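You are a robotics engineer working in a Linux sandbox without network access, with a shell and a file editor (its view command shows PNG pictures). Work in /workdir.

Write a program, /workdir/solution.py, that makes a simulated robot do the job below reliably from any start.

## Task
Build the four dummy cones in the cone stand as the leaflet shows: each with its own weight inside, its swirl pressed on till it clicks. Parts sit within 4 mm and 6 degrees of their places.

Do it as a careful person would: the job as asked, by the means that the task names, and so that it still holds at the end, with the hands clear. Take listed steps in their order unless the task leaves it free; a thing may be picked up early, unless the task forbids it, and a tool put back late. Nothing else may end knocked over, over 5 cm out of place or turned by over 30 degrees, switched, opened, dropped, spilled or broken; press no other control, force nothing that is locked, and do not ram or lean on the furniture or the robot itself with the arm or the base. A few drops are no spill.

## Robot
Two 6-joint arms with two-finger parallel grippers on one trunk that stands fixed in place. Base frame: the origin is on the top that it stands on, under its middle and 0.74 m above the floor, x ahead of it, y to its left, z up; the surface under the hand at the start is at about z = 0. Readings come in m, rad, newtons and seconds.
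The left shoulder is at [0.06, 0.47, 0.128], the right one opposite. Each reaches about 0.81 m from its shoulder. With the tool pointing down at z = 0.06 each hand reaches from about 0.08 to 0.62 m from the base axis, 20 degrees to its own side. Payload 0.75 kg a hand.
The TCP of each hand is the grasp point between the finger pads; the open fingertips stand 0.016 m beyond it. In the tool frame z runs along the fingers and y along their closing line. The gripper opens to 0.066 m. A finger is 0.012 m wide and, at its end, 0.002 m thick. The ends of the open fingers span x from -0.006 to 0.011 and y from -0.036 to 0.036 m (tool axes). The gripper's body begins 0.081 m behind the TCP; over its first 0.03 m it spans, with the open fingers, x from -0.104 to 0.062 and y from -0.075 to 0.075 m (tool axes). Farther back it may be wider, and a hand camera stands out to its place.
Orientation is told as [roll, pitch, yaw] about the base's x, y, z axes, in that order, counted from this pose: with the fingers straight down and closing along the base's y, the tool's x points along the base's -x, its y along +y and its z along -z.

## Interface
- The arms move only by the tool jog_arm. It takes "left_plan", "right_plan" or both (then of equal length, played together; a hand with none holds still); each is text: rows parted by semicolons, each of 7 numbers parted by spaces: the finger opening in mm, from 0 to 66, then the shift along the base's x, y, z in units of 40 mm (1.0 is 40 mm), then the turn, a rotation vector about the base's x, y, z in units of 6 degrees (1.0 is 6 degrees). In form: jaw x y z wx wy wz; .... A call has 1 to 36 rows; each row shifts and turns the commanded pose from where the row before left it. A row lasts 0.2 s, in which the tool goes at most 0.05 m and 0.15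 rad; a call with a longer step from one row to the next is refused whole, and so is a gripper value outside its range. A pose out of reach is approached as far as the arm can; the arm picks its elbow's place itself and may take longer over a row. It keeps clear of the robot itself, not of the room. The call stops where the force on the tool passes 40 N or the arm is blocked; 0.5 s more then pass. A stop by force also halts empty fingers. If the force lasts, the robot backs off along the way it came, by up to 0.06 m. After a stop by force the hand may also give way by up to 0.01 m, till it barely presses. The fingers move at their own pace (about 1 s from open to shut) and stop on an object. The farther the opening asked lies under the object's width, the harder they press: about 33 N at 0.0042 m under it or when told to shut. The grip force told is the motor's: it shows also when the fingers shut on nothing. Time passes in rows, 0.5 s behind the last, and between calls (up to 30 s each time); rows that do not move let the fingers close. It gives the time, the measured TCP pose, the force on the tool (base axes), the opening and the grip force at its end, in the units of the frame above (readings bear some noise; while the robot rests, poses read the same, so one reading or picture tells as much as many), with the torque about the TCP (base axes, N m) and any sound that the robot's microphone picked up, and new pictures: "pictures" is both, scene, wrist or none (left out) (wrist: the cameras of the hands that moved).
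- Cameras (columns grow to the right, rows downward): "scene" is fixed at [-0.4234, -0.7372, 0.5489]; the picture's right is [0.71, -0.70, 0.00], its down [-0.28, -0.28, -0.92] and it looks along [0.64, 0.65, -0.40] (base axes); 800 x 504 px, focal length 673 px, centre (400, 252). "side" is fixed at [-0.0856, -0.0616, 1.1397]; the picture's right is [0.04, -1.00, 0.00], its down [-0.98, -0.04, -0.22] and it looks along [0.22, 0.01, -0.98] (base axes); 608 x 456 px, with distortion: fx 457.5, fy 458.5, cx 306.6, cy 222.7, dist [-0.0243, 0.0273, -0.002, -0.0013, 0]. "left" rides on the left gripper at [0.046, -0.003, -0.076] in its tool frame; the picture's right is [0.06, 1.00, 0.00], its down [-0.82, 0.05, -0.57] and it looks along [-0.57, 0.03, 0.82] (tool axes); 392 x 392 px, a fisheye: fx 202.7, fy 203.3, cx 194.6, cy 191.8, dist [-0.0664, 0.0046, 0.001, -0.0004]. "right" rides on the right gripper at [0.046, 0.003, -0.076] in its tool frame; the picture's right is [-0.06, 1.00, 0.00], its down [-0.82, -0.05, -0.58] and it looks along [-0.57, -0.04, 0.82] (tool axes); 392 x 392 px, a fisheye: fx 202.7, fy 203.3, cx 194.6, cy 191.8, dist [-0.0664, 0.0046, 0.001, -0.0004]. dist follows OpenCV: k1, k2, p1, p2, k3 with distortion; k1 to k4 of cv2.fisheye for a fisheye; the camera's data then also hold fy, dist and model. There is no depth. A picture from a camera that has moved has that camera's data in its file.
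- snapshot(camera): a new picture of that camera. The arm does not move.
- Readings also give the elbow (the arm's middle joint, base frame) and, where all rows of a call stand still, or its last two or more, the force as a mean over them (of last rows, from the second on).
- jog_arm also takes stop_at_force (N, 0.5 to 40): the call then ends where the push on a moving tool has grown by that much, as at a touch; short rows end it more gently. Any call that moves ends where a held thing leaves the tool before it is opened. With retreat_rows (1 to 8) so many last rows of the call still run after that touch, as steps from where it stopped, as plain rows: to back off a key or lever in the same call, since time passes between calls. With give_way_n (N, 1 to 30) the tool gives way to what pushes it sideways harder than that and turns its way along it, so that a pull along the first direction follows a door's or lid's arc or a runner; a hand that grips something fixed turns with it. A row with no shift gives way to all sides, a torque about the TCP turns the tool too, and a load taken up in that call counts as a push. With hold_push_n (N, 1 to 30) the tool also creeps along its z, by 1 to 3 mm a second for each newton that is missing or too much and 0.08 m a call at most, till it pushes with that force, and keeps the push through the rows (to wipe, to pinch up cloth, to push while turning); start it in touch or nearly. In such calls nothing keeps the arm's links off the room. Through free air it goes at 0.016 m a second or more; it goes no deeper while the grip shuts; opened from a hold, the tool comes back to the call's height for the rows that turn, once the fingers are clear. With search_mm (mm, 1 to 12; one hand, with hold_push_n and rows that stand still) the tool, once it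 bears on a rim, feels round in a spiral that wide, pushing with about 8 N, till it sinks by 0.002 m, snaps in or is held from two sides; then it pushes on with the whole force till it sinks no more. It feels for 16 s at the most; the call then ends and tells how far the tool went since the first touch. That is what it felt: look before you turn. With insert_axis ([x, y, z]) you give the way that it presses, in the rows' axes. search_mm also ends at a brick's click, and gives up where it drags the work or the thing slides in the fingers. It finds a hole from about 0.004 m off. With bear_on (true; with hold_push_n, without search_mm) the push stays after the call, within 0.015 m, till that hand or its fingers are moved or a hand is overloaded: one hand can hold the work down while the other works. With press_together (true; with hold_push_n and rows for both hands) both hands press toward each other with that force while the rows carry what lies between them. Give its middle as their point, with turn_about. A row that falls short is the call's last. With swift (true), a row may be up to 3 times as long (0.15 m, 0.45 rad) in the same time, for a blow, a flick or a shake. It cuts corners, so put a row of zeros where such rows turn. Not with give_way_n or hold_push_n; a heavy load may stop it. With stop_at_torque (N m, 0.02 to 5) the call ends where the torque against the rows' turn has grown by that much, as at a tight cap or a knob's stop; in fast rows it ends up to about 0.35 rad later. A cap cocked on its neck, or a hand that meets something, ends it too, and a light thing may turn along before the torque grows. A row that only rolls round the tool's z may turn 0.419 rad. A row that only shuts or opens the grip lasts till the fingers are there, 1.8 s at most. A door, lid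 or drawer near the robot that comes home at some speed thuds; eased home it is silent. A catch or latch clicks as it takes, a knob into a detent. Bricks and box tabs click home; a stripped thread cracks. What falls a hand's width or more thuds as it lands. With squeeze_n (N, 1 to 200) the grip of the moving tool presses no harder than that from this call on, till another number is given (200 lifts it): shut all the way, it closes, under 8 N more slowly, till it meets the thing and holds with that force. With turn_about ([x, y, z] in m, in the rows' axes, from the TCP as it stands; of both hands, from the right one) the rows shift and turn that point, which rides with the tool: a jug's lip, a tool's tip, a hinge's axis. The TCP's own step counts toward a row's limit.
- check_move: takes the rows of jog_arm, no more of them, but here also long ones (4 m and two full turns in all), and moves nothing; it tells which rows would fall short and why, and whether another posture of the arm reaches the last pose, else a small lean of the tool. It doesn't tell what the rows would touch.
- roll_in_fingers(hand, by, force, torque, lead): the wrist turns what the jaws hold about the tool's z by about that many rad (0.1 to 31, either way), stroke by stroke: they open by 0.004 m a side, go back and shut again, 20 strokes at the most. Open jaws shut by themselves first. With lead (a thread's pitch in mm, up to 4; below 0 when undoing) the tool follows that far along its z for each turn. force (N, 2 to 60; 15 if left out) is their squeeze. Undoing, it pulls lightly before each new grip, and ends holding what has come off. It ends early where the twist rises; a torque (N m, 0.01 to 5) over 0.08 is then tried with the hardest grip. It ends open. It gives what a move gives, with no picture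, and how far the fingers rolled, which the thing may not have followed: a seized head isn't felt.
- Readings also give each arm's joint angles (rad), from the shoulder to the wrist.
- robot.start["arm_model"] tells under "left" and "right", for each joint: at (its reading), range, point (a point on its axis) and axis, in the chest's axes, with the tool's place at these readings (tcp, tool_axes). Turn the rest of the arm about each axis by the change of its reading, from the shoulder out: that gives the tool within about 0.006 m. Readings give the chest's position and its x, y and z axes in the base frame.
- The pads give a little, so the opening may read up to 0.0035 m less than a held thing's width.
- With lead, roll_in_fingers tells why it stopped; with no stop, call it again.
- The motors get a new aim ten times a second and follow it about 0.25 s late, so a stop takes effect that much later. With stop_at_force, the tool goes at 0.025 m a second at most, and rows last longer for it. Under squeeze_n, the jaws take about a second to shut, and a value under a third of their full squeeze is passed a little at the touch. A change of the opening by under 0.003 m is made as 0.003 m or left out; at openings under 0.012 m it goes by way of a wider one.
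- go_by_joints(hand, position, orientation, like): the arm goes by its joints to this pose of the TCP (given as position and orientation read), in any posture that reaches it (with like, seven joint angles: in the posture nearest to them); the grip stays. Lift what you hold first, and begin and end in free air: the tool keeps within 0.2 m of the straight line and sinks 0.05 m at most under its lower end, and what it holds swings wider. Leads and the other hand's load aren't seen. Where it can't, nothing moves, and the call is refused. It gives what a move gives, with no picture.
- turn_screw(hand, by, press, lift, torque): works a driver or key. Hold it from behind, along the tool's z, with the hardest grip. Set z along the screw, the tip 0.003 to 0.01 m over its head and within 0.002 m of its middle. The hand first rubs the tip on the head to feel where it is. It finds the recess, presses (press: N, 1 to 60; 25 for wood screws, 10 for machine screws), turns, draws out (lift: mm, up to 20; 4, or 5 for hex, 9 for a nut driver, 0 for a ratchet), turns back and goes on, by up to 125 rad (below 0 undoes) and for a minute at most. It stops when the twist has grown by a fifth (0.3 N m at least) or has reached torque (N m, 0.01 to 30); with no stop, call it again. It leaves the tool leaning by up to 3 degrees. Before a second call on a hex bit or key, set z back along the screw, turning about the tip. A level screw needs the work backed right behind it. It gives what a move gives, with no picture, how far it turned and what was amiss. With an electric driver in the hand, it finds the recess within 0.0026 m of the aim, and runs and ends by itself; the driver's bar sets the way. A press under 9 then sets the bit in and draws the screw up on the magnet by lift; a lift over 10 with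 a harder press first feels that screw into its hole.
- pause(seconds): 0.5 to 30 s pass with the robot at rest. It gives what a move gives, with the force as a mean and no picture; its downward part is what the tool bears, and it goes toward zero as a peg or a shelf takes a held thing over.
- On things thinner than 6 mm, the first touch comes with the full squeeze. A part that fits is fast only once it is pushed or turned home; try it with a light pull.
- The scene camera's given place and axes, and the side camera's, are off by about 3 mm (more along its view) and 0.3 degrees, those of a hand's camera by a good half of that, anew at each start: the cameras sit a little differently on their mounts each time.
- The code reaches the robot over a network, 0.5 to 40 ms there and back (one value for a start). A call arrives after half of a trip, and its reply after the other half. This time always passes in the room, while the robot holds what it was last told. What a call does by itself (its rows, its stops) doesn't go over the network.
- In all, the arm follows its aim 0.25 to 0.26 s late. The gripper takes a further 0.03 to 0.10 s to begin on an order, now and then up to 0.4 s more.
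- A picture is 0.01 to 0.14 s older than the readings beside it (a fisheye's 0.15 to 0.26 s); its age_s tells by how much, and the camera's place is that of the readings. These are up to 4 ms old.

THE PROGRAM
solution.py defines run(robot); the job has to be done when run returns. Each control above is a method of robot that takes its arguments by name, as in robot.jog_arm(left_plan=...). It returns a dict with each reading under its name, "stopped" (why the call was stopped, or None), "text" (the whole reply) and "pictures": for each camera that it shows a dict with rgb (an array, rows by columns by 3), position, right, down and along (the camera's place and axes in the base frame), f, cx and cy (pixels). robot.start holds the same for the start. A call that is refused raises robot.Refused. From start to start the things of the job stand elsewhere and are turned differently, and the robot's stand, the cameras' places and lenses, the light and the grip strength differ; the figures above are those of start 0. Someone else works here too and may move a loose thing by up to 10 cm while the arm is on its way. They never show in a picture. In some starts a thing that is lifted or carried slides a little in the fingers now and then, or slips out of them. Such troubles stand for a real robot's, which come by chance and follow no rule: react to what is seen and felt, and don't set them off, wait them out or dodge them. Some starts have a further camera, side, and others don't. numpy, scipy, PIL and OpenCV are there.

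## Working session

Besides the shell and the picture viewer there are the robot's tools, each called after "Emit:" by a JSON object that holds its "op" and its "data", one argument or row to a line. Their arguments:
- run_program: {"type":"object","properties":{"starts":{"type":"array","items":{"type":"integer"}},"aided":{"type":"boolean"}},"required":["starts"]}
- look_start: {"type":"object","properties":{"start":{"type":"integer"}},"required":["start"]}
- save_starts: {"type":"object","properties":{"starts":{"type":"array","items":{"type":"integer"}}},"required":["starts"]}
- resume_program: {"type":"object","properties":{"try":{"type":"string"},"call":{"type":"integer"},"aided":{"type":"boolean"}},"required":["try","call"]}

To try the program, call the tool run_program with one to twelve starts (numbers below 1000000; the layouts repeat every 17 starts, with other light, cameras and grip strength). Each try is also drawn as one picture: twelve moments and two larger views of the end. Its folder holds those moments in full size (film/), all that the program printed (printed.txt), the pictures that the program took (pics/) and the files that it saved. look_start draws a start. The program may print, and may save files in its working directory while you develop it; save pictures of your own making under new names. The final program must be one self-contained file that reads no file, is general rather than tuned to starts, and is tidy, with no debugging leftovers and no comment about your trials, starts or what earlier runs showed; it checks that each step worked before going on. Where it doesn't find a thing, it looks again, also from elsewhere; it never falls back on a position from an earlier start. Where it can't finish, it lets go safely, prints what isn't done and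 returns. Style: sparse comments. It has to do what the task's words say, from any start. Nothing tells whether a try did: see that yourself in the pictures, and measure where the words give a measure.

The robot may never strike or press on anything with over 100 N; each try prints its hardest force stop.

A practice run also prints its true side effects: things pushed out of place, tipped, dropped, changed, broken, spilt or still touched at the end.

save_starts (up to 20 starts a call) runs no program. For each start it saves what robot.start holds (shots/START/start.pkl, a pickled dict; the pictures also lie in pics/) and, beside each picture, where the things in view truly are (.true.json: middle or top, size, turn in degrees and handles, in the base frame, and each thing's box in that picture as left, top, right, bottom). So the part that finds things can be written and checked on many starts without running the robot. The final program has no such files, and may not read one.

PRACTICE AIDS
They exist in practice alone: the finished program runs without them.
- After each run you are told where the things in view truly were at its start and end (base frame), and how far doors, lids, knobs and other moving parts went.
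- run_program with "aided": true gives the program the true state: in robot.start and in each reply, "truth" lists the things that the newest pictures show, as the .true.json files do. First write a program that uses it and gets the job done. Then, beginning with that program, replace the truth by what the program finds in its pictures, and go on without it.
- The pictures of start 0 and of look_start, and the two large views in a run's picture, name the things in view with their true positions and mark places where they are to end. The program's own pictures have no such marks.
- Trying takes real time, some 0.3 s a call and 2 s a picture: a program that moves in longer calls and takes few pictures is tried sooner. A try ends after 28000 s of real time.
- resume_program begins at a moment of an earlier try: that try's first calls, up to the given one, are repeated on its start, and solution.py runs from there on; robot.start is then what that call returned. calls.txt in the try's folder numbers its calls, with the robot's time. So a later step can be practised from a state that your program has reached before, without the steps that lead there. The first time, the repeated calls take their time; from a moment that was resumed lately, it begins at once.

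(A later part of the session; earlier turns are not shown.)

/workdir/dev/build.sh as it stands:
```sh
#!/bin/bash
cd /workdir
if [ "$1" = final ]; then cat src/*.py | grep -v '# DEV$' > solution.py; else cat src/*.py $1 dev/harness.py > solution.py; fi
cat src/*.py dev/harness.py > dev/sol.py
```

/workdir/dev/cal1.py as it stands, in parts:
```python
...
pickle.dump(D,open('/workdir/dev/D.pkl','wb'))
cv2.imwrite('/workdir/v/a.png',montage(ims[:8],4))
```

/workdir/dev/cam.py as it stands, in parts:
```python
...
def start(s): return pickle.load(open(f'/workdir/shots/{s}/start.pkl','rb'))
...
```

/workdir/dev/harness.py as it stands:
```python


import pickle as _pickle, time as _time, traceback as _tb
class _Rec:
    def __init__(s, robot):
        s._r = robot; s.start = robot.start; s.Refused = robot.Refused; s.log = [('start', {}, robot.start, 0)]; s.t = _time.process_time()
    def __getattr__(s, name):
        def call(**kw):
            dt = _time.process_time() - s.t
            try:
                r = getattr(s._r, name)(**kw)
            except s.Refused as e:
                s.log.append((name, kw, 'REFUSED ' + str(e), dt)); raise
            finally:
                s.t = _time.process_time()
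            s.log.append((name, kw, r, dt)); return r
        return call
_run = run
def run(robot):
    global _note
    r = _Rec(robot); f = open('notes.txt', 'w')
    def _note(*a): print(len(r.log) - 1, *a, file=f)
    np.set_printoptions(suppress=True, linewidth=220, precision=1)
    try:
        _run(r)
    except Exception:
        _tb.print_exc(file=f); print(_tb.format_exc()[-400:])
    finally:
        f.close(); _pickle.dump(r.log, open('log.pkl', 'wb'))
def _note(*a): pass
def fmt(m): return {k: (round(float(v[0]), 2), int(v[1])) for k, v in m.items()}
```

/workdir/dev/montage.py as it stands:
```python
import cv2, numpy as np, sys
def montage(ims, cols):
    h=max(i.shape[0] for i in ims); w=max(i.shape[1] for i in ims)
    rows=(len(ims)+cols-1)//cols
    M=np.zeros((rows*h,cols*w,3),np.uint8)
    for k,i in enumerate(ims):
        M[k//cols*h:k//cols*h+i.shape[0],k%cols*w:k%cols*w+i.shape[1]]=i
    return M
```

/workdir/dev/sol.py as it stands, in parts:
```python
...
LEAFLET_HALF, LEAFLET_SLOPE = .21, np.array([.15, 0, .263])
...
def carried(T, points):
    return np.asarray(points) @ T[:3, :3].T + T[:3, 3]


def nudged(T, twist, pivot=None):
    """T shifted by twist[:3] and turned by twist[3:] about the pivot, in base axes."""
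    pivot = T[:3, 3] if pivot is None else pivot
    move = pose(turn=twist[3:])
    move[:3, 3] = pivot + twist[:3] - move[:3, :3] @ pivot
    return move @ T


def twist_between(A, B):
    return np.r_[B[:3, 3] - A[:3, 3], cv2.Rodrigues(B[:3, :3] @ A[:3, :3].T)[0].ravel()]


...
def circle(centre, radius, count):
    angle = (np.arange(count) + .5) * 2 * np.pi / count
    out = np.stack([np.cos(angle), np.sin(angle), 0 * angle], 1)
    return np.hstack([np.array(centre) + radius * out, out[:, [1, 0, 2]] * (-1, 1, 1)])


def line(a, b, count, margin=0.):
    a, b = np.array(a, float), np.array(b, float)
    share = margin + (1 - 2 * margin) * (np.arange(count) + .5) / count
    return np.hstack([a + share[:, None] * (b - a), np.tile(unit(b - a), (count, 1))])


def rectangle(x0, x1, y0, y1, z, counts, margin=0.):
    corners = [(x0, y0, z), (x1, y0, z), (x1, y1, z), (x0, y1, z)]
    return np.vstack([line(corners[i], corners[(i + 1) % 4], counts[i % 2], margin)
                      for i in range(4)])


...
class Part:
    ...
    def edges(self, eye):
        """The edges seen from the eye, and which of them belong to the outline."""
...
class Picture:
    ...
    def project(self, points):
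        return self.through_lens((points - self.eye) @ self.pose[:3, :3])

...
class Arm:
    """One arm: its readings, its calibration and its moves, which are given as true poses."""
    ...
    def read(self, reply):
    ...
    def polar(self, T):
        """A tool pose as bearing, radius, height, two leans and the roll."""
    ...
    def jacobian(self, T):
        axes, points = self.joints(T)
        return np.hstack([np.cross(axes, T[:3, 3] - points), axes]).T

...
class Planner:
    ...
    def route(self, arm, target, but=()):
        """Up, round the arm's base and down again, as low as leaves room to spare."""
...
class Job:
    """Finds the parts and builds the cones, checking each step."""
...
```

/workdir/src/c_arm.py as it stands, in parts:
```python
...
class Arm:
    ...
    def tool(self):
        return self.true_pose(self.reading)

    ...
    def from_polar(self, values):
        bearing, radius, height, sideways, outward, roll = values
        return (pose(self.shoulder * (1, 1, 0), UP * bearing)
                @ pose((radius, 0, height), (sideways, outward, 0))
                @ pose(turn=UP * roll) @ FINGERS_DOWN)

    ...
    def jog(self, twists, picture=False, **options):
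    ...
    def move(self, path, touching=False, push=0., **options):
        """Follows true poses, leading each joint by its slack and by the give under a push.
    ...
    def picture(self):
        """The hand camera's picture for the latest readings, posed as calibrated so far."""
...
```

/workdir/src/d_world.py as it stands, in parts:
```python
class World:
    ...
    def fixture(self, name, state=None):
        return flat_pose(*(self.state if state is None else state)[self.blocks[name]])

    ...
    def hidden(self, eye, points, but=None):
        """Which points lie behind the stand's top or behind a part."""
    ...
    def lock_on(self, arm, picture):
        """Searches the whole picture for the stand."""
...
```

```bash
cd /workdir; for s in 4 5 6; do echo == $s; grep -v -e '^ ' -e Traceback runs/007_start$s/notes.txt | cut -c1-260; done
```

```text
== 4
0 route 0.22 124 28
1 route 0.22 181 12
2 lock left {'stand': (0.86, 192)}
2 rack 0.42 {'stand': (0.86, 192), 'rack': (0.0, 0)}
2 leaflet [280.  28.  -4.] 0.75
2 route 0.16 72 6
3 track left True {'stand': (0.34, 74)} [-0.   0.   0.1 -0.6 -0.1 -0.4]
3 rack 0.5 {'stand': (0.33, 72), 'rack': (1.0, 5)}
3 leaflet [296.  44.   2.] 0.69
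3 route 0.16 84 14
4 track left True {'stand': (0.21, 29)} [ 0.1 -0.  -0.  -0.1 -0.2  0.6]
4 rack 0.78 {'stand': (0.23, 31), 'rack': (0.9, 45)}
4 votes [ 0.   8.   0.   0.   0.   0.   0.  10.   6.6  0.   0.   3.4  0.   0.   8.5  0.1]
4 leaflet [500.  68.   0.] 0.57
4 route 0.16 65 14
5 track left True {'stand': (0.19, 42), 'rack': (0.34, 10)} [ 0.1 -0.3  0.1 -1.1 -0.4 -0.2]
5 leaflet [276.  20.  -4.] 0.73
5 route 0.2 115 22
6 route 0.22 132 17
7 lock right {'stand': (0.84, 189), 'rack': (0.0, 0)}
7 leaflet [500.  88.   0.] 0.72
7 route 0.16 114 4
8 track right True {'stand': (0.28, 62), 'rack': (0.0, 0)} [-0.2  0.  -0.1  0.3  0.5  0.2]
8 leaflet [308.  92.  -4.] 0.72
8 route 0.16 59 13
9 track right True {'stand': (0.51, 60), 'rack': (0.1, 4)} [-0.   0.1 -0.  -0.3 -0.   1.1]
9 leaflet [504.  68.  -4.] 0.57
9 route 0.16 63 14
10 track right True {'stand': (0.83, 181), 'rack': (0.07, 2)} [-0.1  0.  -0.  -0.7  0.   0.9]
10 leaflet [496.  84.  -2.] 0.68
10 route 0.2 115 28
12 leaflet [308. 136.  -2.] 0.77
13 leaflet [500.  72.   0.] 1.0
13 parts [('cone', array([342.9, 276.1,  -0.1])), ('cone', array([123.7, 177.2,   0.1])), ('cream', array([ 432.1, -143.8,   -0.1])), ('pink', array([ 331.9, -235.7,   -0.1])), ('green', array([436.9, 111.3,  -0.1])), ('brown', array([ 331.1, -367.8,   -1.4]))
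13 choices [(np.float64(0.0), 'left', 0, False, 0), (np.float64(0.0), 'left', 0, False, 1), (np.float64(0.0), 'left', 5, False, 2), (np.float64(0.8), 'left', 20, False, 3)]
13 PLAN cone 3 0.8 left 20 None
13 route 0.12 26 18
14 track left True {'stand': (0.59, 75), 'rack': (0.09, 3)} [ 0.1  0.1  0.1  0.2 -0.4  0.5]
14 sight cone [121.  182.8  -2.5] [ 92.  92. 100.]
14 settle 0 [ -3.3   2.7 -20.7] [-0.3 -0.3 -0.9]
15 settle 1 [ 1.2  0.7 -0.4] [0.1 0.2 0.1]
16 track left True {'stand': (0.35, 25), 'rack': (0.57, 13)} [ 0.3  0.1  0.3 -0.9 -0.7  1. ]
16 sight cone [140.2 191.1   0.3] [91. 77. 39.]
16 settle 0 [18.3  8.5  4.4] [0.  0.2 0.2]
17 settle 1 [ 1.5 -0.6  1.1] [-0.1 -0.3 -0.2]
18 settle 2 [-1.3  2.2 -2.2] [0.3 0.2 0.3]
19 settle 3 [ 0.2 -0.8  0.8] [-0.1  0.2 -0.2]
20 grip 0.0111
20 SETBACK the fingers missed the cone
<run_path>.Setback: the fingers missed the cone
== 5
0 route 0.22 124 22
1 route 0.22 181 10
2 lock left {'stand': (0.94, 206)}
2 rack 0.47 {'stand': (0.95, 208), 'rack': (0.67, 4)}
2 leaflet [280. -20.  -4.] 0.71
2 route 0.16 70 5
3 track left True {'stand': (0.73, 162)} [ 0.2 -0.4  0.4 -0.2 -1.2 -2.8]
3 rack 0.55 {'stand': (0.82, 182), 'rack': (1.0, 9)}
3 leaflet [500. -12.  -6.] 0.69
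3 route 0.16 76 13
4 track left True {'stand': (0.28, 36)} [-0.2  0.3 -0.1  0.5  0.5  0.7]
4 rack 0.75 {'stand': (0.25, 34), 'rack': (0.86, 43)}
4 votes [ 0.   8.8  0.   0.3  0.   0.   0.  10.   9.6  0.   0.   0.4  0.   0.   8.6  0. ]
4 leaflet [308. -12.  -2.] 0.54
4 route 0.16 66 14
5 track left True {'stand': (0.22, 50), 'rack': (0.62, 18)} [-0.3 -0.  -0.   0.   0.8  0.8]
5 leaflet [ 280. -120.   -4.] 0.68
5 route 0.2 113 26
6 route 0.22 126 17
7 lock right {'stand': (0.85, 189), 'rack': (0.25, 4)}
7 leaflet [300.  20.  -4.] 0.72
7 route 0.16 73 5
8 track right True {'stand': (0.24, 53), 'rack': (0.0, 0)} [ 0.1  0.   0.1  0.3 -0.3 -0.2]
8 leaflet [336.  28.  -6.] 0.72
8 route 0.16 61 13
9 track right True {'stand': (0.35, 44), 'rack': (0.26, 11)} [-0.1  0.3 -0.1  0.3  0.2  0.8]
9 leaflet [516.   8. -10.] 0.57
9 route 0.16 64 14
10 track right True {'stand': (0.86, 193), 'rack': (0.32, 9)} [-0.4 -0.  -0.1 -0.1  1.1  1. ]
10 leaflet [496.  12.  -4.] 0.68
10 route 0.2 112 25
12 leaflet [-132.  104.    0.] 0.71
13 leaflet [488.  36.  -4.] 1.0
13 parts [('cone', array([181.2, 194.6,  -1. ])), ('cone', array([97.1, 88.5, -0.2])), ('cream', array([ 413. , -127.4,    0.4])), ('pink', array([ 290.8, -262.8,    0.3])), ('blue', array([221.6,  92.1,   4. ])), ('steel', array([220. ,  32.1,   4. ])), ('bla
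13 choices [(np.float64(0.0), 'left', 0, False, 0), (np.float64(0.0), 'left', 0, False, 1), (np.float64(0.2), 'right', 10, False, 2), (np.float64(0.2), 'right', 10, False, 3)]
13 PLAN cone 1 0.0 left 0 None
13 route 0.12 27 20
14 track left True {'stand': (0.16, 4), 'rack': (0.0, 0)} [ 0.   0.  -0.   0.1  0.2  0.2]
14 sight cone [ 20.1 200.3   5.3] [100. 100.  95.]
14 settle 0 [ 3.9 -8.  -9.1] [-0.2 -0.1 -0.5]
15 settle 1 [ 1.6  1.6 -2.3] [-0.1  0.   0.2]
16 settle 2 [-0.4 -0.2  0.8] [0.1 0.2 0.1]
17 track left True {'stand': (0.0, 0), 'rack': (0.17, 1)} [-0.   0.  -0.   0.1  0.1  0.1]
17 sight cone [ 23.9 199.    4. ] [100.  99.  97.]
17 settle 0 [ 3.5 -0.5 -0.4] [0.2 0.2 0.1]
18 settle 1 [ 0.3 -0.3  0.5] [-0.1 -0.4 -0.3]
19 grip 0.0529
20 put cost 0.0006188748939318295
20 route 0.19 32 20
21 track left True {'stand': (0.29, 34), 'rack': (0.18, 6)} [-0.1 -0.2 -0.1 -0.6  0.3 -0.1]
21 hold [93. 68.] [ 0.8  0.  -2.2 -0.3 -8.2 -0. ]
22 track left True {'stand': (0.15, 17), 'rack': (0.69, 22)} [-0.6  0.1 -0.1  0.1  1.   1.2]
22 hold [93. 68.] [-0.1 -0.  -0.1 -0.5  1.1 -0. ]
22 settle 0 [ 0.7  0.8 -2.2] [-0.  -0.1 -0. ]
23 settle 1 [-0.8  0.4 -0.7] [-0.1  0.2  0. ]
24 settle 2 [-0.7  0.3  1.1] [-0.1  0.2  0. ]
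25 settle 3 [ 0.3 -0.2  1.1] [-0.1 -0.2 -0.1]
26 settle 4 [ 0.4 -0.3  1. ] [-0.1 -0.2 -0.1]
27 settle 5 [ 0.6 -0.1  1.6] [-0.1 -0.2  0.2]
28 down 31 True [ 0.  -0.6  3.  -5.6 -6.6  0. ] [ 5.3 -7.3  8. ]
29 down 15 True [  0.6  -0.5  18.5 -23.2 -14.4  -0. ] [-0.5  0.6 15.1]
30 down 2 False [  2.6  -1.2  30.9 -39.7 -24.   -0. ] [0.7 0.6 2.8]
32 track left True {'stand': (0.17, 26), 'rack': (0.81, 29)} [-0.1  0.   0.1  0.2  0.5  1. ]
32 placed cone 1 [36. 33.] [ 1.1 -0.3  5.6 -3.6  2.1  0. ]
32 choices [(np.float64(0.0), 'left', 0, False, 0), (np.float64(0.2), 'right', 10, False, 2), (np.float64(0.2), 'right', 10, False, 3)]
32 PLAN cone 2 0.2 right 10 None
32 route 0.16 62 25
33 route 0.12 27 36
34 track right True {'stand': (0.11, 6), 'rack': (0.2, 4)} [ 0.   0.   0.  -0.   0.   0.1]
34 SETBACK the cone is not where it was
34 choices [(np.float64(0.0), 'left', 0, False, 0), (np.float64(0.1), 'right', 5, False, 2), (np.float64(0.1), 'right', 5, False, 3)]
34 PLAN cone 2 0.1 right 5 None
34 route 0.11 23 4
35 track right True {'stand': (0.5, 15), 'rack': (0.13, 3)} [-0.  -0.  -0.1 -0.1  0.3 -0.1]
35 sight cone [80.2 68.5 -0.7] [96. 96. 97.]
35 settle 0 [ 10.3 -11.3 -17.3] [ 0.1  0.5 -0.2]
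36 settle 1 [0.4 0.9 8. ] [1.  0.1 0.1]
37 settle 2 [0.8 1.  4.6] [ 0.4 -0.5  0.2]
38 settle 3 [-1.3 -1.  -2.9] [-0.5 -0.  -0. ]
39 settle 4 [1.1 3.5 2.1] [ 0.7  0.2 -0.1]
40 settle 5 [-0.8 -3.1 -4.5] [-0.9 -0.  -0. ]
40 SETBACK the right arm does not get to its place
<run_path>.Setback: the right arm does not get to its place
== 6
0 route 0.22 124 26
1 route 0.22 181 11
2 lock left {'stand': (0.93, 135)}
2 rack 0.4 {'stand': (0.93, 135), 'rack': (0.3, 15)}
2 leaflet [456.  60.  -6.] 0.8
2 route 0.16 67 6
3 track left True {'stand': (0.59, 133)} [ 0.2 -0.3  0.3  0.1 -1.  -1.1]
3 rack 0.58 {'stand': (0.62, 140), 'rack': (1.0, 15)}
3 leaflet [248. -56.  -4.] 0.72
3 route 0.16 76 14
4 track left True {'stand': (0.19, 25)} [ 0.  -0.  -0.  -0.1  0.1 -0.1]
4 rack 0.76 {'stand': (0.34, 43), 'rack': (0.84, 42)}
4 votes [ 0.   9.7  0.   0.   0.   0.   0.  10.   9.2  0.   0.   0.8  0.1  0.   7.9  0.3]
4 leaflet [508.  52.  -8.] 0.67
4 route 0.16 61 15
5 track left True {'stand': (0.18, 41), 'rack': (0.15, 4)} [-0.3 -0.1  0.  -0.5  0.9 -0.5]
5 leaflet [260. -28.  -4.] 0.72
5 route 0.2 110 25
6 route 0.22 132 17
7 lock right {'stand': (0.88, 183), 'rack': (0.09, 1)}
7 leaflet [488.  84.  -8.] 0.72
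7 route 0.16 80 5
8 track right True {'stand': (0.36, 80), 'rack': (0.14, 2)} [ 0.1 -0.   0.1  0.9 -0.6 -0.3]
8 leaflet [268.   8.  -6.] 0.7
8 route 0.16 60 13
9 track right True {'stand': (0.52, 59), 'rack': (0.09, 4)} [ 0.2  0.2  0.  -0.1 -0.3  1.2]
9 leaflet [496.  56. -10.] 0.66
9 route 0.16 59 15
10 track right True {'stand': (0.83, 186), 'rack': (0.07, 2)} [ 0.2  0.   0.  -0.6 -0.4  1.4]
10 leaflet [240.  28.  -4.] 0.6
10 route 0.2 122 25
12 leaflet [136. 180. -22.] 0.72
13 leaflet [460.  80.   0.] 1.0
13 parts [('cone', array([399. , 202.6,   0. ])), ('green', array([ 315.7, -315.3,   -0.2])), ('brown', array([ 476.2, -213.9,    0.1])), ('cone', array([228.5, 414.6,   1.4])), ('cone', array([ 37.1, 132.9,   0.4])), ('cream', array([ 221. , -377.7,    0.1]))
13 choices [(np.float64(0.0), 'left', 0, False, 0), (np.float64(0.0), 'left', 0, False, 1), (np.float64(0.2), 'left', 10, False, 2), (np.float64(0.7), 'right', 20, False, 3)]
13 PLAN cone 2 0.2 left 10 None
13 route 0.12 27 7
14 track left True {'stand': (0.0, 0), 'rack': (0.33, 1)} [-0.  0. -0.  0.  0. -0.]
14 SETBACK the cone is not where it was
14 choices [(np.float64(0.0), 'left', 0, False, 0), (np.float64(0.0), 'left', 0, False, 1), (np.float64(0.2), 'left', 10, False, 2), (np.float64(0.7), 'right', 20, False, 3)]
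14 PLAN cone 2 0.2 left 10 None
14 route 0.12 26 17
15 track left True {'stand': (0.21, 11), 'rack': (0.07, 1)} [-0.1 -0.  -0.1  0.   0.3 -0.1]
15 SETBACK the cone is not where it was
15 choices [(np.float64(0.0), 'left', 0, False, 0), (np.float64(0.0), 'left', 0, False, 1), (np.float64(0.2), 'right', 10, False, 2), (np.float64(0.2), 'right', 10, False, 3)]
15 PLAN cone 1 0.0 left 0 None
15 route 0.12 26 3
16 track left True {'stand': (0.2, 9), 'rack': (0.39, 7)} [ 0.   0.  -0.1  0.   0.3  0.2]
16 sight cone [59.3 92.4  3.7] [100. 100.  99.]
16 settle 0 [ 17.2  -1.4 -18.2] [0.2 0.2 0.4]
17 settle 1 [0.7 0.6 0.9] [-0.1  0.  -0. ]
18 track left True {'stand': (0.21, 3), 'rack': (0.31, 5)} [ 0.1  0.1  0.1  0.  -0.4  0.4]
18 sight cone [60.2 98.8  0.1] [100.  99.  94.]
18 settle 0 [-0.5  5.9 -3.7] [-0.1 -0.3  0. ]
19 settle 1 [0.1 0.5 2.9] [-0.4  0.1  0. ]
20 settle 2 [0.1 0.3 1.3] [-0.2  0.1  0.1]
21 grip 0.0523
22 put cost 3.605786396715476e-05
22 route 0.18 25 15
23 track left True {'stand': (0.16, 18), 'rack': (0.14, 5)} [ 0.1 -0.1 -0.  -0.2 -0.2  0.2]
23 hold [89. 65.] [  0.2   0.1  -2.4  -1.1 -25.5  -0. ]
24 track left True {'stand': (0.14, 16), 'rack': (0.55, 18)} [-0.7  0.1  0.4  0.1  1.9 -0.5]
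24 hold [92. 67.] [  0.1   0.   -0.   -0.8 -19.8  -0. ]
24 settle 0 [-0.2  1.9 -3.4] [ 1.1  0.8 -0. ]
25 settle 1 [-0.3 -1.2 -0.6] [-0.3  0.   0.3]
26 settle 2 [-1.3  0.4  0.8] [0.  0.2 0. ]
27 settle 3 [ 2.3 -1.4  1.3] [-0.2 -0.7 -0.3]
28 settle 4 [-1.2  3.4 -0.6] [ 0.5  0.4 -0.1]
29 settle 5 [ 1.7 -2.4  2.9] [-0.6 -0.2  0.4]
29 SETBACK the left arm does not get to its place
<run_path>.Setback: the left arm does not get to its place
```

```bash
cd /workdir/dev; cat > lg.py <<'EOF'
import sol,pickle,sys; from sol import *
np.set_printoptions(suppress=True,linewidth=250,precision=1)
class Rb: pass
def load(run):
    L=pickle.load(open(f'/workdir/runs/{run}/log.pkl','rb')); rb=Rb(); rb.start=L[0][2]; return L,rb
def rows(t): return np.array([[float(v) for v in r.split()] for r in t.split(';')])
def lags(run):
    L,rb=load(run); out=[]
    for side in 'left','right':
        a=Arm(rb,side); cmd=a.reading; q=np.delete(rb.start[side+'_joint angles'],2); prev=a.reading
        for i,(n,kw,r,dt) in enumerate(L):
            if n!='jog_arm' or side+'_plan' not in kw or isinstance(r,str): continue
            R=rows(kw[side+'_plan'])
            for w in R: cmd=nudged(cmd,np.r_[w[1:4]*.04,np.radians(w[4:]*6)])
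            a.read(r)
            if r['stopped']: cmd=a.reading
            J=a.jacobian(a.reading)
            out.append((side,i,len(R),np.linalg.solve(J,twist_between(prev,a.reading)),np.linalg.solve(J,twist_between(a.reading,cmd)),a.polar(a.reading),twist_between(a.reading,cmd))); prev=a.reading
    return out
if __name__=='__main__':
    for side,i,n,mv,lag,pol,tw in lags(sys.argv[1]): print(side[0],i,n,'r%.2f'%pol[1],'moved',' '.join('%7.1f'%v for v in mv*1e3),' | lag',' '.join('%6.1f'%v for v in lag*1e3))
EOF
python3 lg.py 007_start5; python3 lg.py 007_start6 | grep ^l
```

```text
l 2 10 r0.36 moved  -143.0  -139.9   370.7   -17.8  -221.5   878.9  | lag  -12.2  -18.3   14.3   14.7  -17.7   -7.4
l 3 5 r0.25 moved   137.5  -338.6   472.4    16.7  -146.6    25.6  | lag   -7.7    4.5    8.6   15.4  -21.6  -19.5
l 4 13 r0.45 moved  -103.7   782.6 -1177.3   -21.3   414.9  -941.9  | lag   -1.3   13.6  -20.3   -4.6   10.6   -6.4
l 5 14 r0.51 moved    82.8   446.6  -944.5   -21.2   504.5  1327.9  | lag   -4.0   -5.1    7.2   15.9  -12.9    5.3
l 6 26 r0.23 moved  2145.1   354.7  -337.0    18.7   -36.8   514.6  | lag  -19.6   -8.7   18.6   16.6  -12.3  -29.0
l 14 20 r0.26 moved  -796.1  1411.0  -958.9     6.8  -433.4  1330.0  | lag  -18.1   24.8   -3.8   20.6  -12.7  -16.8
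l 15 1 r0.27 moved    11.2    38.6   -15.6     3.5   -24.0    22.1  | lag   -7.6   21.3  -10.2   22.7  -22.7  -14.9
l 16 1 r0.27 moved     3.8    -3.3    15.2     4.2   -14.3     1.1  | lag   -6.4   -2.6    4.8   17.8  -19.2  -14.2
l 17 6 r0.27 moved     0.5    53.7    47.3    -1.0  -103.0     1.2  | lag   -5.4   20.8    2.0   13.6  -13.1  -15.6
l 18 1 r0.27 moved    18.1     3.4    -0.3   -11.0     1.3    15.9  | lag   -8.8   19.6   -9.9   21.2   -4.7  -17.4
l 19 2 r0.27 moved     1.6     0.3    -1.1     0.3     2.8     1.4  | lag  -10.4   19.2   -8.7   20.8   -7.6  -18.7
l 20 4 r0.27 moved    -3.5   -41.6   -70.0     4.1   110.2    -7.1  | lag   -7.3   -6.3   -9.8   16.1   -8.6  -11.6
l 21 20 r0.52 moved   343.7  1412.5 -2544.7   -15.4  1122.2  -459.8  | lag   -6.5    3.1  -23.0   18.1    6.9   -8.4
l 22 2 r0.52 moved     3.8     6.5    20.3     3.0   -26.9     4.4  | lag   -5.2   14.8  -20.2   21.6    5.6   -6.5
l 23 1 r0.52 moved     0.5    -0.2     5.3     4.9    -7.4     0.4  | lag   -4.2   -7.9  -14.9   17.8    3.3   -5.7
l 24 1 r0.52 moved    -0.1    -0.1     6.1    -0.0    -6.1     0.1  | lag   -3.2  -12.4  -15.6   11.9    7.0   -4.9
l 25 1 r0.52 moved     1.8     2.0    -3.3    -5.7     6.6    -0.1  | lag   -3.9  -15.9  -24.3   13.7   14.2   -3.9
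l 26 1 r0.52 moved    -0.1    -0.6     0.8    -0.0    -0.1    -0.1  | lag   -6.8  -18.7  -11.8   17.5    1.5   -2.7
l 27 1 r0.52 moved    -0.7    -0.6     3.0     0.0    -3.3     4.4  | lag   -8.8  -21.2  -12.9   19.2    1.9   -6.0
l 28 3 r0.52 moved    -1.5    -4.8    26.6     4.3   -33.1    -1.2  | lag   -7.2   -0.2  -12.3   16.9    4.3   -5.1
l 29 5 r0.52 moved     2.2   -15.1    28.0    -3.3   -31.7     3.3  | lag   -3.6   36.1    0.5   15.7   -9.3   -6.6
l 30 8 r0.52 moved     2.9    -8.6    16.3    -1.3   -26.6     0.8  | lag    0.0    0.0    0.0   -0.0   -0.0    0.0
l 31 2 r0.52 moved    -0.8     2.2    -3.7     2.3     6.3    -0.2  | lag    0.8   -2.2    3.7   -2.3   -6.3    0.2
l 32 6 r0.52 moved    -1.0    20.4  -193.6    -1.3   170.2    -3.1  | lag    1.4    4.9    8.0   -1.2   -6.9   -0.5
l 33 25 r0.23 moved  2098.4   294.5  -441.0    34.5   182.3   751.4  | lag   11.6   -3.9   29.8   -3.0  -14.0    2.3
r 1 22 r0.24 moved -1799.4   314.6  -140.2    23.9  -130.7 -1506.1  | lag   13.6  -10.2   20.7  -17.6  -23.0   16.5
r 7 17 r0.35 moved   675.5   970.6 -1131.6   -23.5   172.7  -641.6  | lag   14.7   20.8    1.9  -23.5  -20.7   15.2
r 8 5 r0.25 moved  -121.0  -283.0   466.2   -41.8  -170.5   -81.5  | lag   17.3    0.5   17.9  -24.0  -29.1   24.6
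r 9 13 r0.45 moved   111.9   773.4 -1173.2    -4.1   421.6   920.7  | lag    3.4   25.3  -26.0    2.0   12.1    6.5
r 10 14 r0.51 moved   -90.4   466.0  -963.0    12.6   512.4 -1339.9  | lag    5.0   -0.2   10.4  -20.9  -16.4    0.7
r 11 25 r0.24 moved -2066.8   362.3  -404.1   -16.4   -24.3  -477.4  | lag   15.6  -12.2   25.5  -17.8  -18.7   24.8
r 34 36 r0.56 moved   380.8  2724.8 -4425.0    97.4  1529.0 -1551.3  | lag   11.8    3.4   -6.5  -18.1  -10.3   15.4
r 35 4 r0.56 moved    71.0    67.9  -141.8   -26.0   159.4   324.4  | lag    7.4    8.5  -14.8  -13.6   -0.9   15.1
r 36 2 r0.54 moved   -21.4   -25.2   129.2     6.2   -87.6   -15.2  | lag    0.7  -32.9    7.8   -8.1  -15.7    8.7
r 37 1 r0.54 moved    -3.3   -10.7     8.0    11.2    -6.7    -2.1  | lag    2.1  -37.1    0.1  -15.7  -12.0    6.8
r 38 1 r0.54 moved    -1.2    -8.3    -9.2    -6.4     0.9    -5.3  | lag    9.4  -31.7  -17.8  -18.7    0.9    9.5
r 39 1 r0.54 moved     5.9     0.4    15.1    -5.0     5.4     4.7  | lag    6.6   -4.4  -12.5  -14.9   -1.9   11.6
r 40 1 r0.55 moved    -4.8     1.7   -23.4     5.2    -7.3    -3.6  | lag    3.4   -1.0  -21.9  -14.4   -7.5   10.5
l 2 11 r0.36 moved  -789.3   414.4  -355.6    -0.9   -61.2   222.9  | lag   -5.4  -11.8    1.9    1.0   -0.8    6.4
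l 3 6 r0.21 moved     5.7  -499.0   534.0   -53.3   -34.5    14.5  | lag    1.5   -8.7   11.6    3.2   -6.3    2.2
l 4 14 r0.41 moved   -84.6   709.0  -980.2   -54.8   297.6  -993.8  | lag    7.8   12.0  -13.5  -18.6    0.2   13.0
l 5 15 r0.48 moved    96.4   357.2  -728.3   -31.1   402.6  1337.9  | lag    0.8    6.8  -15.7    9.7    7.5    8.0
l 6 25 r0.23 moved  1972.7   429.2  -411.1    55.6   -19.1   250.0  | lag    3.9   -2.2    9.2    2.3   -1.6   -1.8
l 14 7 r0.16 moved  -993.7  -103.2   436.0   106.8  -524.7  -452.9  | lag   -6.8   16.1   12.8   -2.2  -28.6    0.7
l 15 17 r0.32 moved  -452.4   899.8  -964.0  -123.3   146.1   896.5  | lag   -4.9   20.5  -13.2    3.1    0.2    5.0
l 16 3 r0.36 moved    -1.4   224.4  -319.2    -0.8   253.5     7.5  | lag    5.7   22.8  -21.3   -1.2    8.8    5.5
l 17 2 r0.36 moved    45.2    32.3    24.2    -3.7   -51.2    39.4  | lag    7.0   19.3   -2.2   -1.2   -1.2    7.0
l 18 6 r0.36 moved     7.9    34.6    48.1    -6.3   -84.1    11.8  | lag    1.1   21.5   -5.1    4.0   -1.6   -1.8
l 19 1 r0.36 moved    -4.9    -1.6    27.2     7.1   -19.0    -8.4  | lag   -2.6  -12.6   -1.3    4.1   -3.0   -4.3
l 20 1 r0.36 moved     0.3    -5.9     2.3    -0.7    -1.3     2.8  | lag    1.9  -17.0    0.1    0.9   -2.7   -1.7
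l 21 2 r0.36 moved    -0.4    -6.1     3.5    -2.2    -1.8    -3.2  | lag    2.2  -10.9   -3.5    3.2   -0.8    1.5
l 22 4 r0.36 moved    -0.0   -33.0   -62.2     1.8    97.2    -3.8  | lag    2.3  -12.7  -19.0    0.6    6.7    5.4
l 23 15 r0.49 moved   353.9   672.0 -1220.3   -16.5   530.3  -195.6  | lag    1.8    9.8   -8.9    2.9    5.3    1.8
l 24 2 r0.48 moved     3.3    11.8    22.6     4.3   -13.9     3.4  | lag    4.4   12.5   -9.1    3.4    7.5    7.6
l 25 1 r0.48 moved     3.0    20.5   -24.9     0.3    32.4     8.8  | lag    4.0   13.0  -26.1   -1.1   12.4    1.8
l 26 1 r0.49 moved    -0.2     2.7    -0.2     0.6    -8.1    -5.4  | lag    2.9   10.5   -8.0   -4.3    5.3   -2.7
l 27 1 r0.48 moved     1.7    -1.5     4.9   -11.7     7.9    -3.7  | lag    0.7  -14.6   -9.4    4.1   10.0    0.4
l 28 1 r0.49 moved    -3.6     0.9    -8.5     9.6   -13.1    -0.7  | lag   -1.0  -16.0  -22.0    5.0    7.6    8.7
l 29 1 r0.48 moved     0.4    -0.7    14.0     0.3     8.7     9.6  | lag    5.4  -17.4  -12.2    2.1   16.5    3.1
```

```bash
cd /workdir; cat > dev/x1.py <<'EOF'


def run(robot):
    job = Job(robot); a = job.arms[1]
    a.jaw = .066
    for pol in ((0, .3, .16, 0, 0, 0), (0, .56, .16, 0, -.3, 0)):
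        a.move(job.planner.route(a, a.from_polar(pol)))
        J = a.jacobian(a.reading); st = np.array([1.5, 4, 2.5, 2, 2, 2]) * 1e-3
        for rows in 1, 3:
            for sgn in 1, -1:
                for i in range(16):
                    a.jog([J @ (st * sgn) / rows] * rows)
                for i in range(3): a.jog([np.zeros(6)])
        for rows in 1, 3, 6:
            for sgn in 1, -1:
                for k in 12, 1, 1, 4, 0: a.jog([J @ (st * sgn * k) / rows] * rows)
EOF
bash dev/build.sh dev/x1.py
```

```text
(no output)
```

Emit:
{"op": "run_program", "data": {
  "starts": [5,6],
  "aided": true
}}

```text
start 5: the program ran to its end; ended at 213 s after 214 calls; force stops 0; side effects: none; picture: runs/008_start5/film.png
truly, at the start (base frame, m): dummy cone middle [0.088, 0.073, 0.038], turned -46.0 degrees; ballast weight middle [0.205, -0.03, 0.044], turned -90.0 degrees; dummy cone middle [0.165, 0.204, 0.038], turned -77.0 degrees; ballast weight middle [0.205, 0.09, 0.044], turned -90.0 degrees; dummy cone middle [0.421, 0.297, 0.038], turned -147.0 degrees; ballast weight middle [0.205, -0.09, 0.044], turned -90.0 degrees; dummy cone middle [0.014, 0.208, 0.038], turned 134.0 degrees; ballast weight middle [0.205, 0.03, 0.044], turned -90.0 degrees; dummy swirl middle [0.417, -0.12, 0.035], turned 4.0 degrees; dummy swirl middle [0.302, -0.261, 0.035], turned -148.0 degrees; dummy swirl middle [0.195, -0.272, 0.035], turned -173.0 degrees; dummy swirl middle [0.079, -0.115, 0.035], turned 100.0 degrees; leaflet middle [0.582, 0.028, 0.133], turned -92.0 degrees
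truly, at the end (base frame, m): dummy cone middle [0.088, 0.073, 0.038], turned -46.0 degrees; ballast weight middle [0.205, -0.03, 0.044], turned -90.0 degrees; dummy cone middle [0.165, 0.204, 0.038], turned -77.0 degrees; ballast weight middle [0.205, 0.09, 0.044], turned -90.0 degrees; dummy cone middle [0.421, 0.297, 0.038], turned -147.0 degrees; ballast weight middle [0.205, -0.09, 0.044], turned -90.0 degrees; dummy cone middle [0.014, 0.208, 0.038], turned 134.0 degrees; ballast weight middle [0.205, 0.03, 0.044], turned -90.0 degrees; dummy swirl middle [0.417, -0.12, 0.035], turned 4.0 degrees; dummy swirl middle [0.302, -0.261, 0.035], turned -148.0 degrees; dummy swirl middle [0.195, -0.272, 0.035], turned -173.0 degrees; dummy swirl middle [0.079, -0.115, 0.035], turned 100.0 degrees; leaflet middle [0.582, 0.028, 0.133], turned -92.0 degrees

start 6: the program ran to its end; ended at 220 s after 214 calls; force stops 5, the hardest at 46 N; side effects: none; picture: runs/008_start6/film.png
truly, at the start (base frame, m): dummy cone middle [0.371, 0.211, 0.038], turned 102.0 degrees; ballast weight middle [0.155, -0.03, 0.044], turned -90.0 degrees; dummy cone middle [0.202, 0.404, 0.038], turned -49.0 degrees; ballast weight middle [0.155, 0.09, 0.044], turned -90.0 degrees; dummy cone middle [0.034, 0.11, 0.038], turned 133.0 degrees; ballast weight middle [0.155, -0.09, 0.044], turned -90.0 degrees; dummy cone middle [0.196, 0.279, 0.038], turned 93.0 degrees; ballast weight middle [0.155, 0.03, 0.044], turned -90.0 degrees; dummy swirl middle [0.257, -0.382, 0.035], turned 109.0 degrees; dummy swirl middle [0.118, -0.189, 0.035], turned -140.0 degrees; dummy swirl middle [0.343, -0.308, 0.035], turned -158.0 degrees; dummy swirl middle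 [0.464, -0.19, 0.035], turned -83.0 degrees; leaflet middle [0.562, 0.074, 0.133], turned -91.0 degrees
truly, at the end (base frame, m): dummy cone middle [0.371, 0.211, 0.038], turned 102.0 degrees; ballast weight middle [0.155, -0.03, 0.044], turned -90.0 degrees; dummy cone middle [0.202, 0.404, 0.038], turned -49.0 degrees; ballast weight middle [0.155, 0.09, 0.044], turned -90.0 degrees; dummy cone middle [0.034, 0.11, 0.038], turned 133.0 degrees; ballast weight middle [0.155, -0.09, 0.044], turned -90.0 degrees; dummy cone middle [0.196, 0.279, 0.038], turned 93.0 degrees; ballast weight middle [0.155, 0.03, 0.044], turned -90.0 degrees; dummy swirl middle [0.257, -0.382, 0.035], turned 109.0 degrees; dummy swirl middle [0.118, -0.189, 0.035], turned -140.0 degrees; dummy swirl middle [0.343, -0.308, 0.035], turned -158.0 degrees; dummy swirl middle [0.464, -0.19, 0.035], turned -83.0 degrees; leaflet middle [0.562, 0.074, 0.133], turned -91.0 degrees
```

```bash
cd /workdir/dev; cat > p1.py <<'EOF'
from lg import *
import matplotlib; matplotlib.use('Agg'); import matplotlib.pyplot as plt
O=lags('008_start5'); fig,ax=plt.subplots(6,2,figsize=(16,11))
for c,(lo,hi) in enumerate(((1,107),(108,214))):
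    mv=np.array([o[3] for o in O[lo:hi]])*1e3; lag=np.array([o[4] for o in O[lo:hi]])*1e3
    for j in range(6): ax[j,c].plot(lag[:,j],'.-'); ax[j,c].plot(np.clip(mv[:,j],-8,8),'r.'); ax[j,c].grid()
plt.tight_layout(); plt.savefig('/workdir/v/a.png',dpi=80)
L,_=load('008_start6')
for i,(n,k,r,d) in enumerate(L):
    if r.get('stopped'): print(i,r['stopped'],r['right_position'],r['right_wrist_force'])
EOF
python3 p1.py
```

```text
Traceback (most recent call last):
  File "/workdir/dev/p1.py", line 2, in <module>
    import matplotlib; matplotlib.use('Agg'); import matplotlib.pyplot as plt
    ^^^^^^^^^^^^^^^^^
ModuleNotFoundError: No module named 'matplotlib'
```

```bash
cd /workdir/dev; cat > plot.py <<'EOF'
import cv2,numpy as np
from montage import montage
def panel(series,w=700,h=150,step=5):
    im=np.full((h,w,3),255,np.uint8); lo=min(np.min(s) for s in series)-1; hi=max(np.max(s) for s in series)+1
    Y=lambda v:int(h-1-(v-lo)/(hi-lo)*(h-1))
    for g in np.arange(np.ceil(lo/step)*step,hi,step): cv2.line(im,(0,Y(g)),(w,Y(g)),(215,215,215)); cv2.putText(im,'%g'%g,(0,Y(g)+3),0,.35,(0,0,0))
    for s,c in zip(series,[(200,0,0),(0,0,220),(0,150,0)]):
        for i,v in enumerate(s): cv2.circle(im,(25+int(i*(w-30)/len(s)),Y(v)),2,c,-1)
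    cv2.rectangle(im,(0,0),(w-1,h-1),(0,0,0)); return im
EOF
cat > p1.py <<'EOF'
from lg import *
from plot import *
O=lags('008_start5'); P=[]
for j in range(6):
  for c,(lo,hi) in enumerate(((1,107),(108,214))):
    mv=np.array([o[3] for o in O[lo:hi]])*1e3; lag=np.array([o[4] for o in O[lo:hi]])*1e3
    P.append(panel([lag[:,j],np.clip(mv[:,j],-8,8)]))
cv2.imwrite('/workdir/v/a.png',montage(P,2))
L,_=load('008_start6')
for i,(n,k,r,d) in enumerate(L):
    if r.get('stopped'): print(i,r['stopped'],r['right_position'],r['right_wrist_force'])
EOF
python3 p1.py
```

```text
128 stopped in row 1 (right hand): the force on the tool passed its limit at 40 N (the readings are from after the stop); the commanded pose is now the measured one [0.6136, -0.4581, 0.1439] [-3.2, 0.2, -1.9]
139 stopped in row 1 (right hand): the force on the tool passed its limit at 40 N (the readings are from after the stop); the commanded pose is now the measured one [0.6135, -0.4635, 0.149] [-3.3, 0.0, -1.2]
177 stopped in row 3 (right hand): the force on the tool passed its limit at 40 N (the readings are from after the stop); the commanded pose is now the measured one [0.6026, -0.457, 0.1226] [-2.0, 0.0, 0.0]
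203 stopped in row 3 (right hand): the force on the tool passed its limit at 46 N (the readings are from after the stop); the commanded pose is now the measured one [0.5942, -0.4538, 0.1051] [-4.3, 0.2, -1.7]
208 stopped in row 6 (right hand): the force on the tool passed its limit at 40 N (the readings are from after the stop); the commanded pose is now the measured one [0.585, -0.4399, 0.0872] [-1.1, 0.9, 3.6]
```

View /workdir/v/a.png

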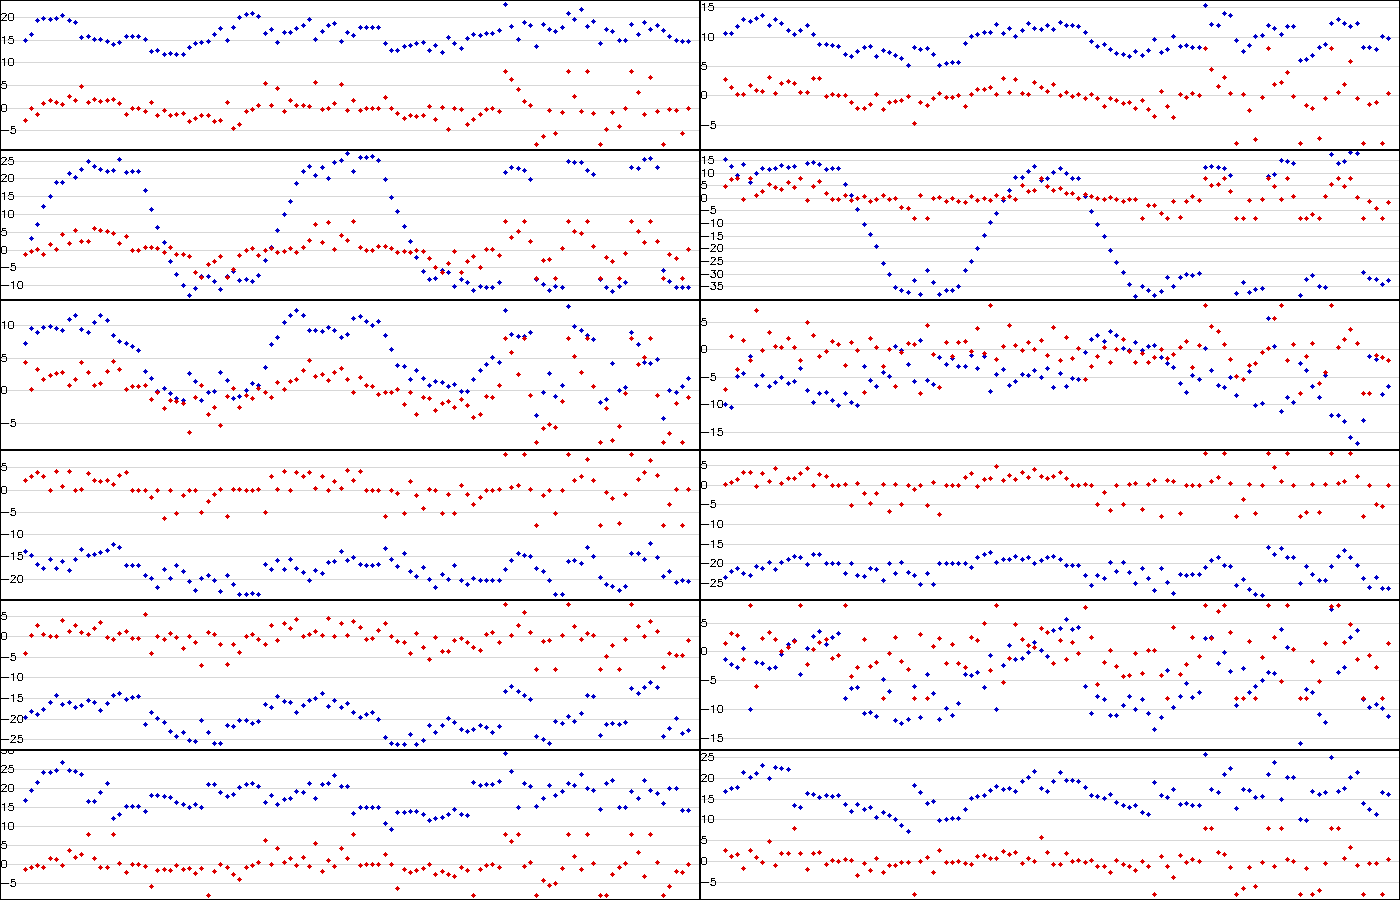

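```bash
cd /workdir/dev; cat >> lg.py <<'EOF'
from montage import montage
def overlay(W,p,label='',extra=()):
    im=np.ascontiguousarray(p.rgb[...,::-1].astype(np.uint8)); k=1.2
    im=cv2.resize(im,None,fx=k,fy=k,interpolation=cv2.INTER_CUBIC)
    def dots(pts,c):
        for u in p.project(pts):
            if np.isfinite(u).all() and abs(u).max()<2000: cv2.circle(im,tuple(int(x*16) for x in (u+.5)*k-.5),10,c,-1,cv2.LINE_AA,4)
    for n,e in W.fixtures.items():
        pts=carried(W.fixture(n),e[:,:3]); dots(pts[~W.hidden(p.eye,pts)],(0,255,0))
    for q in list(W.parts)+list(extra): dots(q.edges(p.eye)[0][:,:3],(0,0,255))
    if W.leaflet is not None:
        a=np.array([0,.21,0]); dots(carried(W.leaflet,np.vstack([line(-a,a,30),line(a,a+LEAFLET_SLOPE,20),line(-a,-a+LEAFLET_SLOPE,20)])[:,:3]),(255,0,255))
    cv2.putText(im,label,(5,15),0,.5,(0,255,255),1)
    return im[:int(310*k)] if p.fisheye else im
def things(L,upto=None):
    T={}
    for n,k,r,d in L[:upto]:
        if not isinstance(r,str):
            for x in r.get('truth') or []: T[tuple(x['centre'])]=x
    return list(T.values())
def wrists(L):
    for i,(n,k,r,d) in enumerate(L):
        if n=='jog_arm' and not isinstance(r,str):
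            for s in r.get('pictures') or {}: yield i,s,r
EOF
cat > t2.py <<'EOF'
from lg import *
ims=[]
for run in sys.argv[1:]:
    L,rb=load(run); J=Job(rb); W=J.world; sol._note=lambda *a: print('   ',*a)
    for a in J.arms: a.picture()
    for i,s,r in wrists(L):
        if i>10: break
        a=J.arms[s=='right']; a.read(r); p=a.picture(); W.lock_on(a,p); p.pose=a.tool@a.mount
        print(i,W.state[W.blocks['stand']]*1e3,a.errors[:8]*1e3); ims.append(overlay(W,p,str(i)))
cv2.imwrite('/workdir/v/a.png',montage(ims[:8],4))
EOF
OMP_NUM_THREADS=1 python3 t2.py 007_start6 007_start5 007_start4
```

```text
    lock left {'stand': (0.93, 135)}
2 [269.3  -0.3 -80.6] [  0.   -6.1  -5.6  50.7 -11.7  -1.4  -2.2  -1.7]
    lock left {'stand': (0.56, 126)}
3 [269.3  -0.3 -80.6] [  0.   -6.1  -5.6  50.7 -11.7  -1.4  -2.2  -1.7]
    lock left {'stand': (0.43, 46)}
4 [269.3  -0.3 -80.6] [  0.   -6.1  -5.6  50.7 -11.7  -1.4  -2.2  -1.7]
    lock left {'stand': (0.48, 107)}
5 [269.3  -0.3 -80.6] [  0.   -6.1  -5.6  50.7 -11.7  -1.4  -2.2  -1.7]
    lock right {'stand': (0.89, 184)}
7 [286.9   2.4 -23.2] [-1.6 -4.8  1.2  3.  16.5 27.3 -1.7  0.4]
    lock right {'stand': (0.65, 145)}
8 [294.8   4.2  43.8] [-26.   15.5 -32.9 -18.3  24.  -62.6  17.7  -8.3]
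    lock right {'stand': (0.29, 32)}
9 [294.8   4.2  43.8] [-26.   15.5 -32.9 -18.3  24.  -62.6  17.7  -8.3]
    lock right {'stand': (0.13, 29)}
10 [294.8   4.2  43.8] [-26.   15.5 -32.9 -18.3  24.  -62.6  17.7  -8.3]
    lock left {'stand': (0.94, 206)}
2 [328.1  -7.2 -86.5] [ -0.4  -0.5  -1.2   5.1 -14.7   2.5  -0.2  -0.4]
    lock left {'stand': (0.67, 149)}
3 [ 336.   -17.1 -102.2] [ -0.   22.8 -44.7  17.3 -10.1  18.   43.9  -9.7]
    lock left {'stand': (0.29, 39)}
4 [ 336.   -17.1 -102.2] [ -0.   22.8 -44.7  17.3 -10.1  18.   43.9  -9.7]
    lock left {'stand': (0.18, 41)}
5 [ 336.   -17.1 -102.2] [ -0.   22.8 -44.7  17.3 -10.1  18.   43.9  -9.7]
    lock right {'stand': (0.85, 189)}
7 [350.1  -5.1 -68.7] [-26.6 -15.7  10.2  34.4 -14.4  87.1  -5.6   3. ]
    lock right {'stand': (0.3, 67)}
8 [350.1  -5.1 -68.7] [-26.6 -15.7  10.2  34.4 -14.4  87.1  -5.6   3. ]
    lock right {'stand': (0.38, 47)}
9 [350.1  -5.1 -68.7] [-26.6 -15.7  10.2  34.4 -14.4  87.1  -5.6   3. ]
    lock right {'stand': (0.88, 196)}
10 [343.7  -2.4 -80.2] [ -4.7 -14.3  -8.   39.4   4.2 120.8  20.5  -3.7]
    lock left {'stand': (0.86, 192)}
2 [323.6  42.2 -54.1] [ 0.4 -1.7 -0.7 21.  13.5 -2.5 -0.6 -0.2]
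    lock left {'stand': (0.39, 85)}
3 [323.6  42.2 -54.1] [ 0.4 -1.7 -0.7 21.  13.5 -2.5 -0.6 -0.2]
    lock left {'stand': (0.43, 50)}
4 [323.6  42.2 -54.1] [ 0.4 -1.7 -0.7 21.  13.5 -2.5 -0.6 -0.2]
    lock left {'stand': (0.82, 184)}
5 [343.1  53.  112.5] [   2.     0.4   -9.7   14.7   21.2 -162.7   11.5   -2.9]
    lock right {'stand': (0.82, 183)}
7 [330.8  50.3  89.8] [-18.  -12.4  10.1 -25.6 -15.7 -90.5  -4.4   3. ]
    lock right {'stand': (0.72, 161)}
8 [336.8  56.7 103.3] [ -19.2    0.7  -47.4  -35.2   14.9 -103.3   63.7   -2. ]
    lock right {'stand': (0.24, 34)}
9 [336.8  56.7 103.3] [ -19.2    0.7  -47.4  -35.2   14.9 -103.3   63.7   -2. ]
    lock right {'stand': (0.28, 62)}
10 [336.8  56.7 103.3] [ -19.2    0.7  -47.4  -35.2   14.9 -103.3   63.7   -2. ]
```

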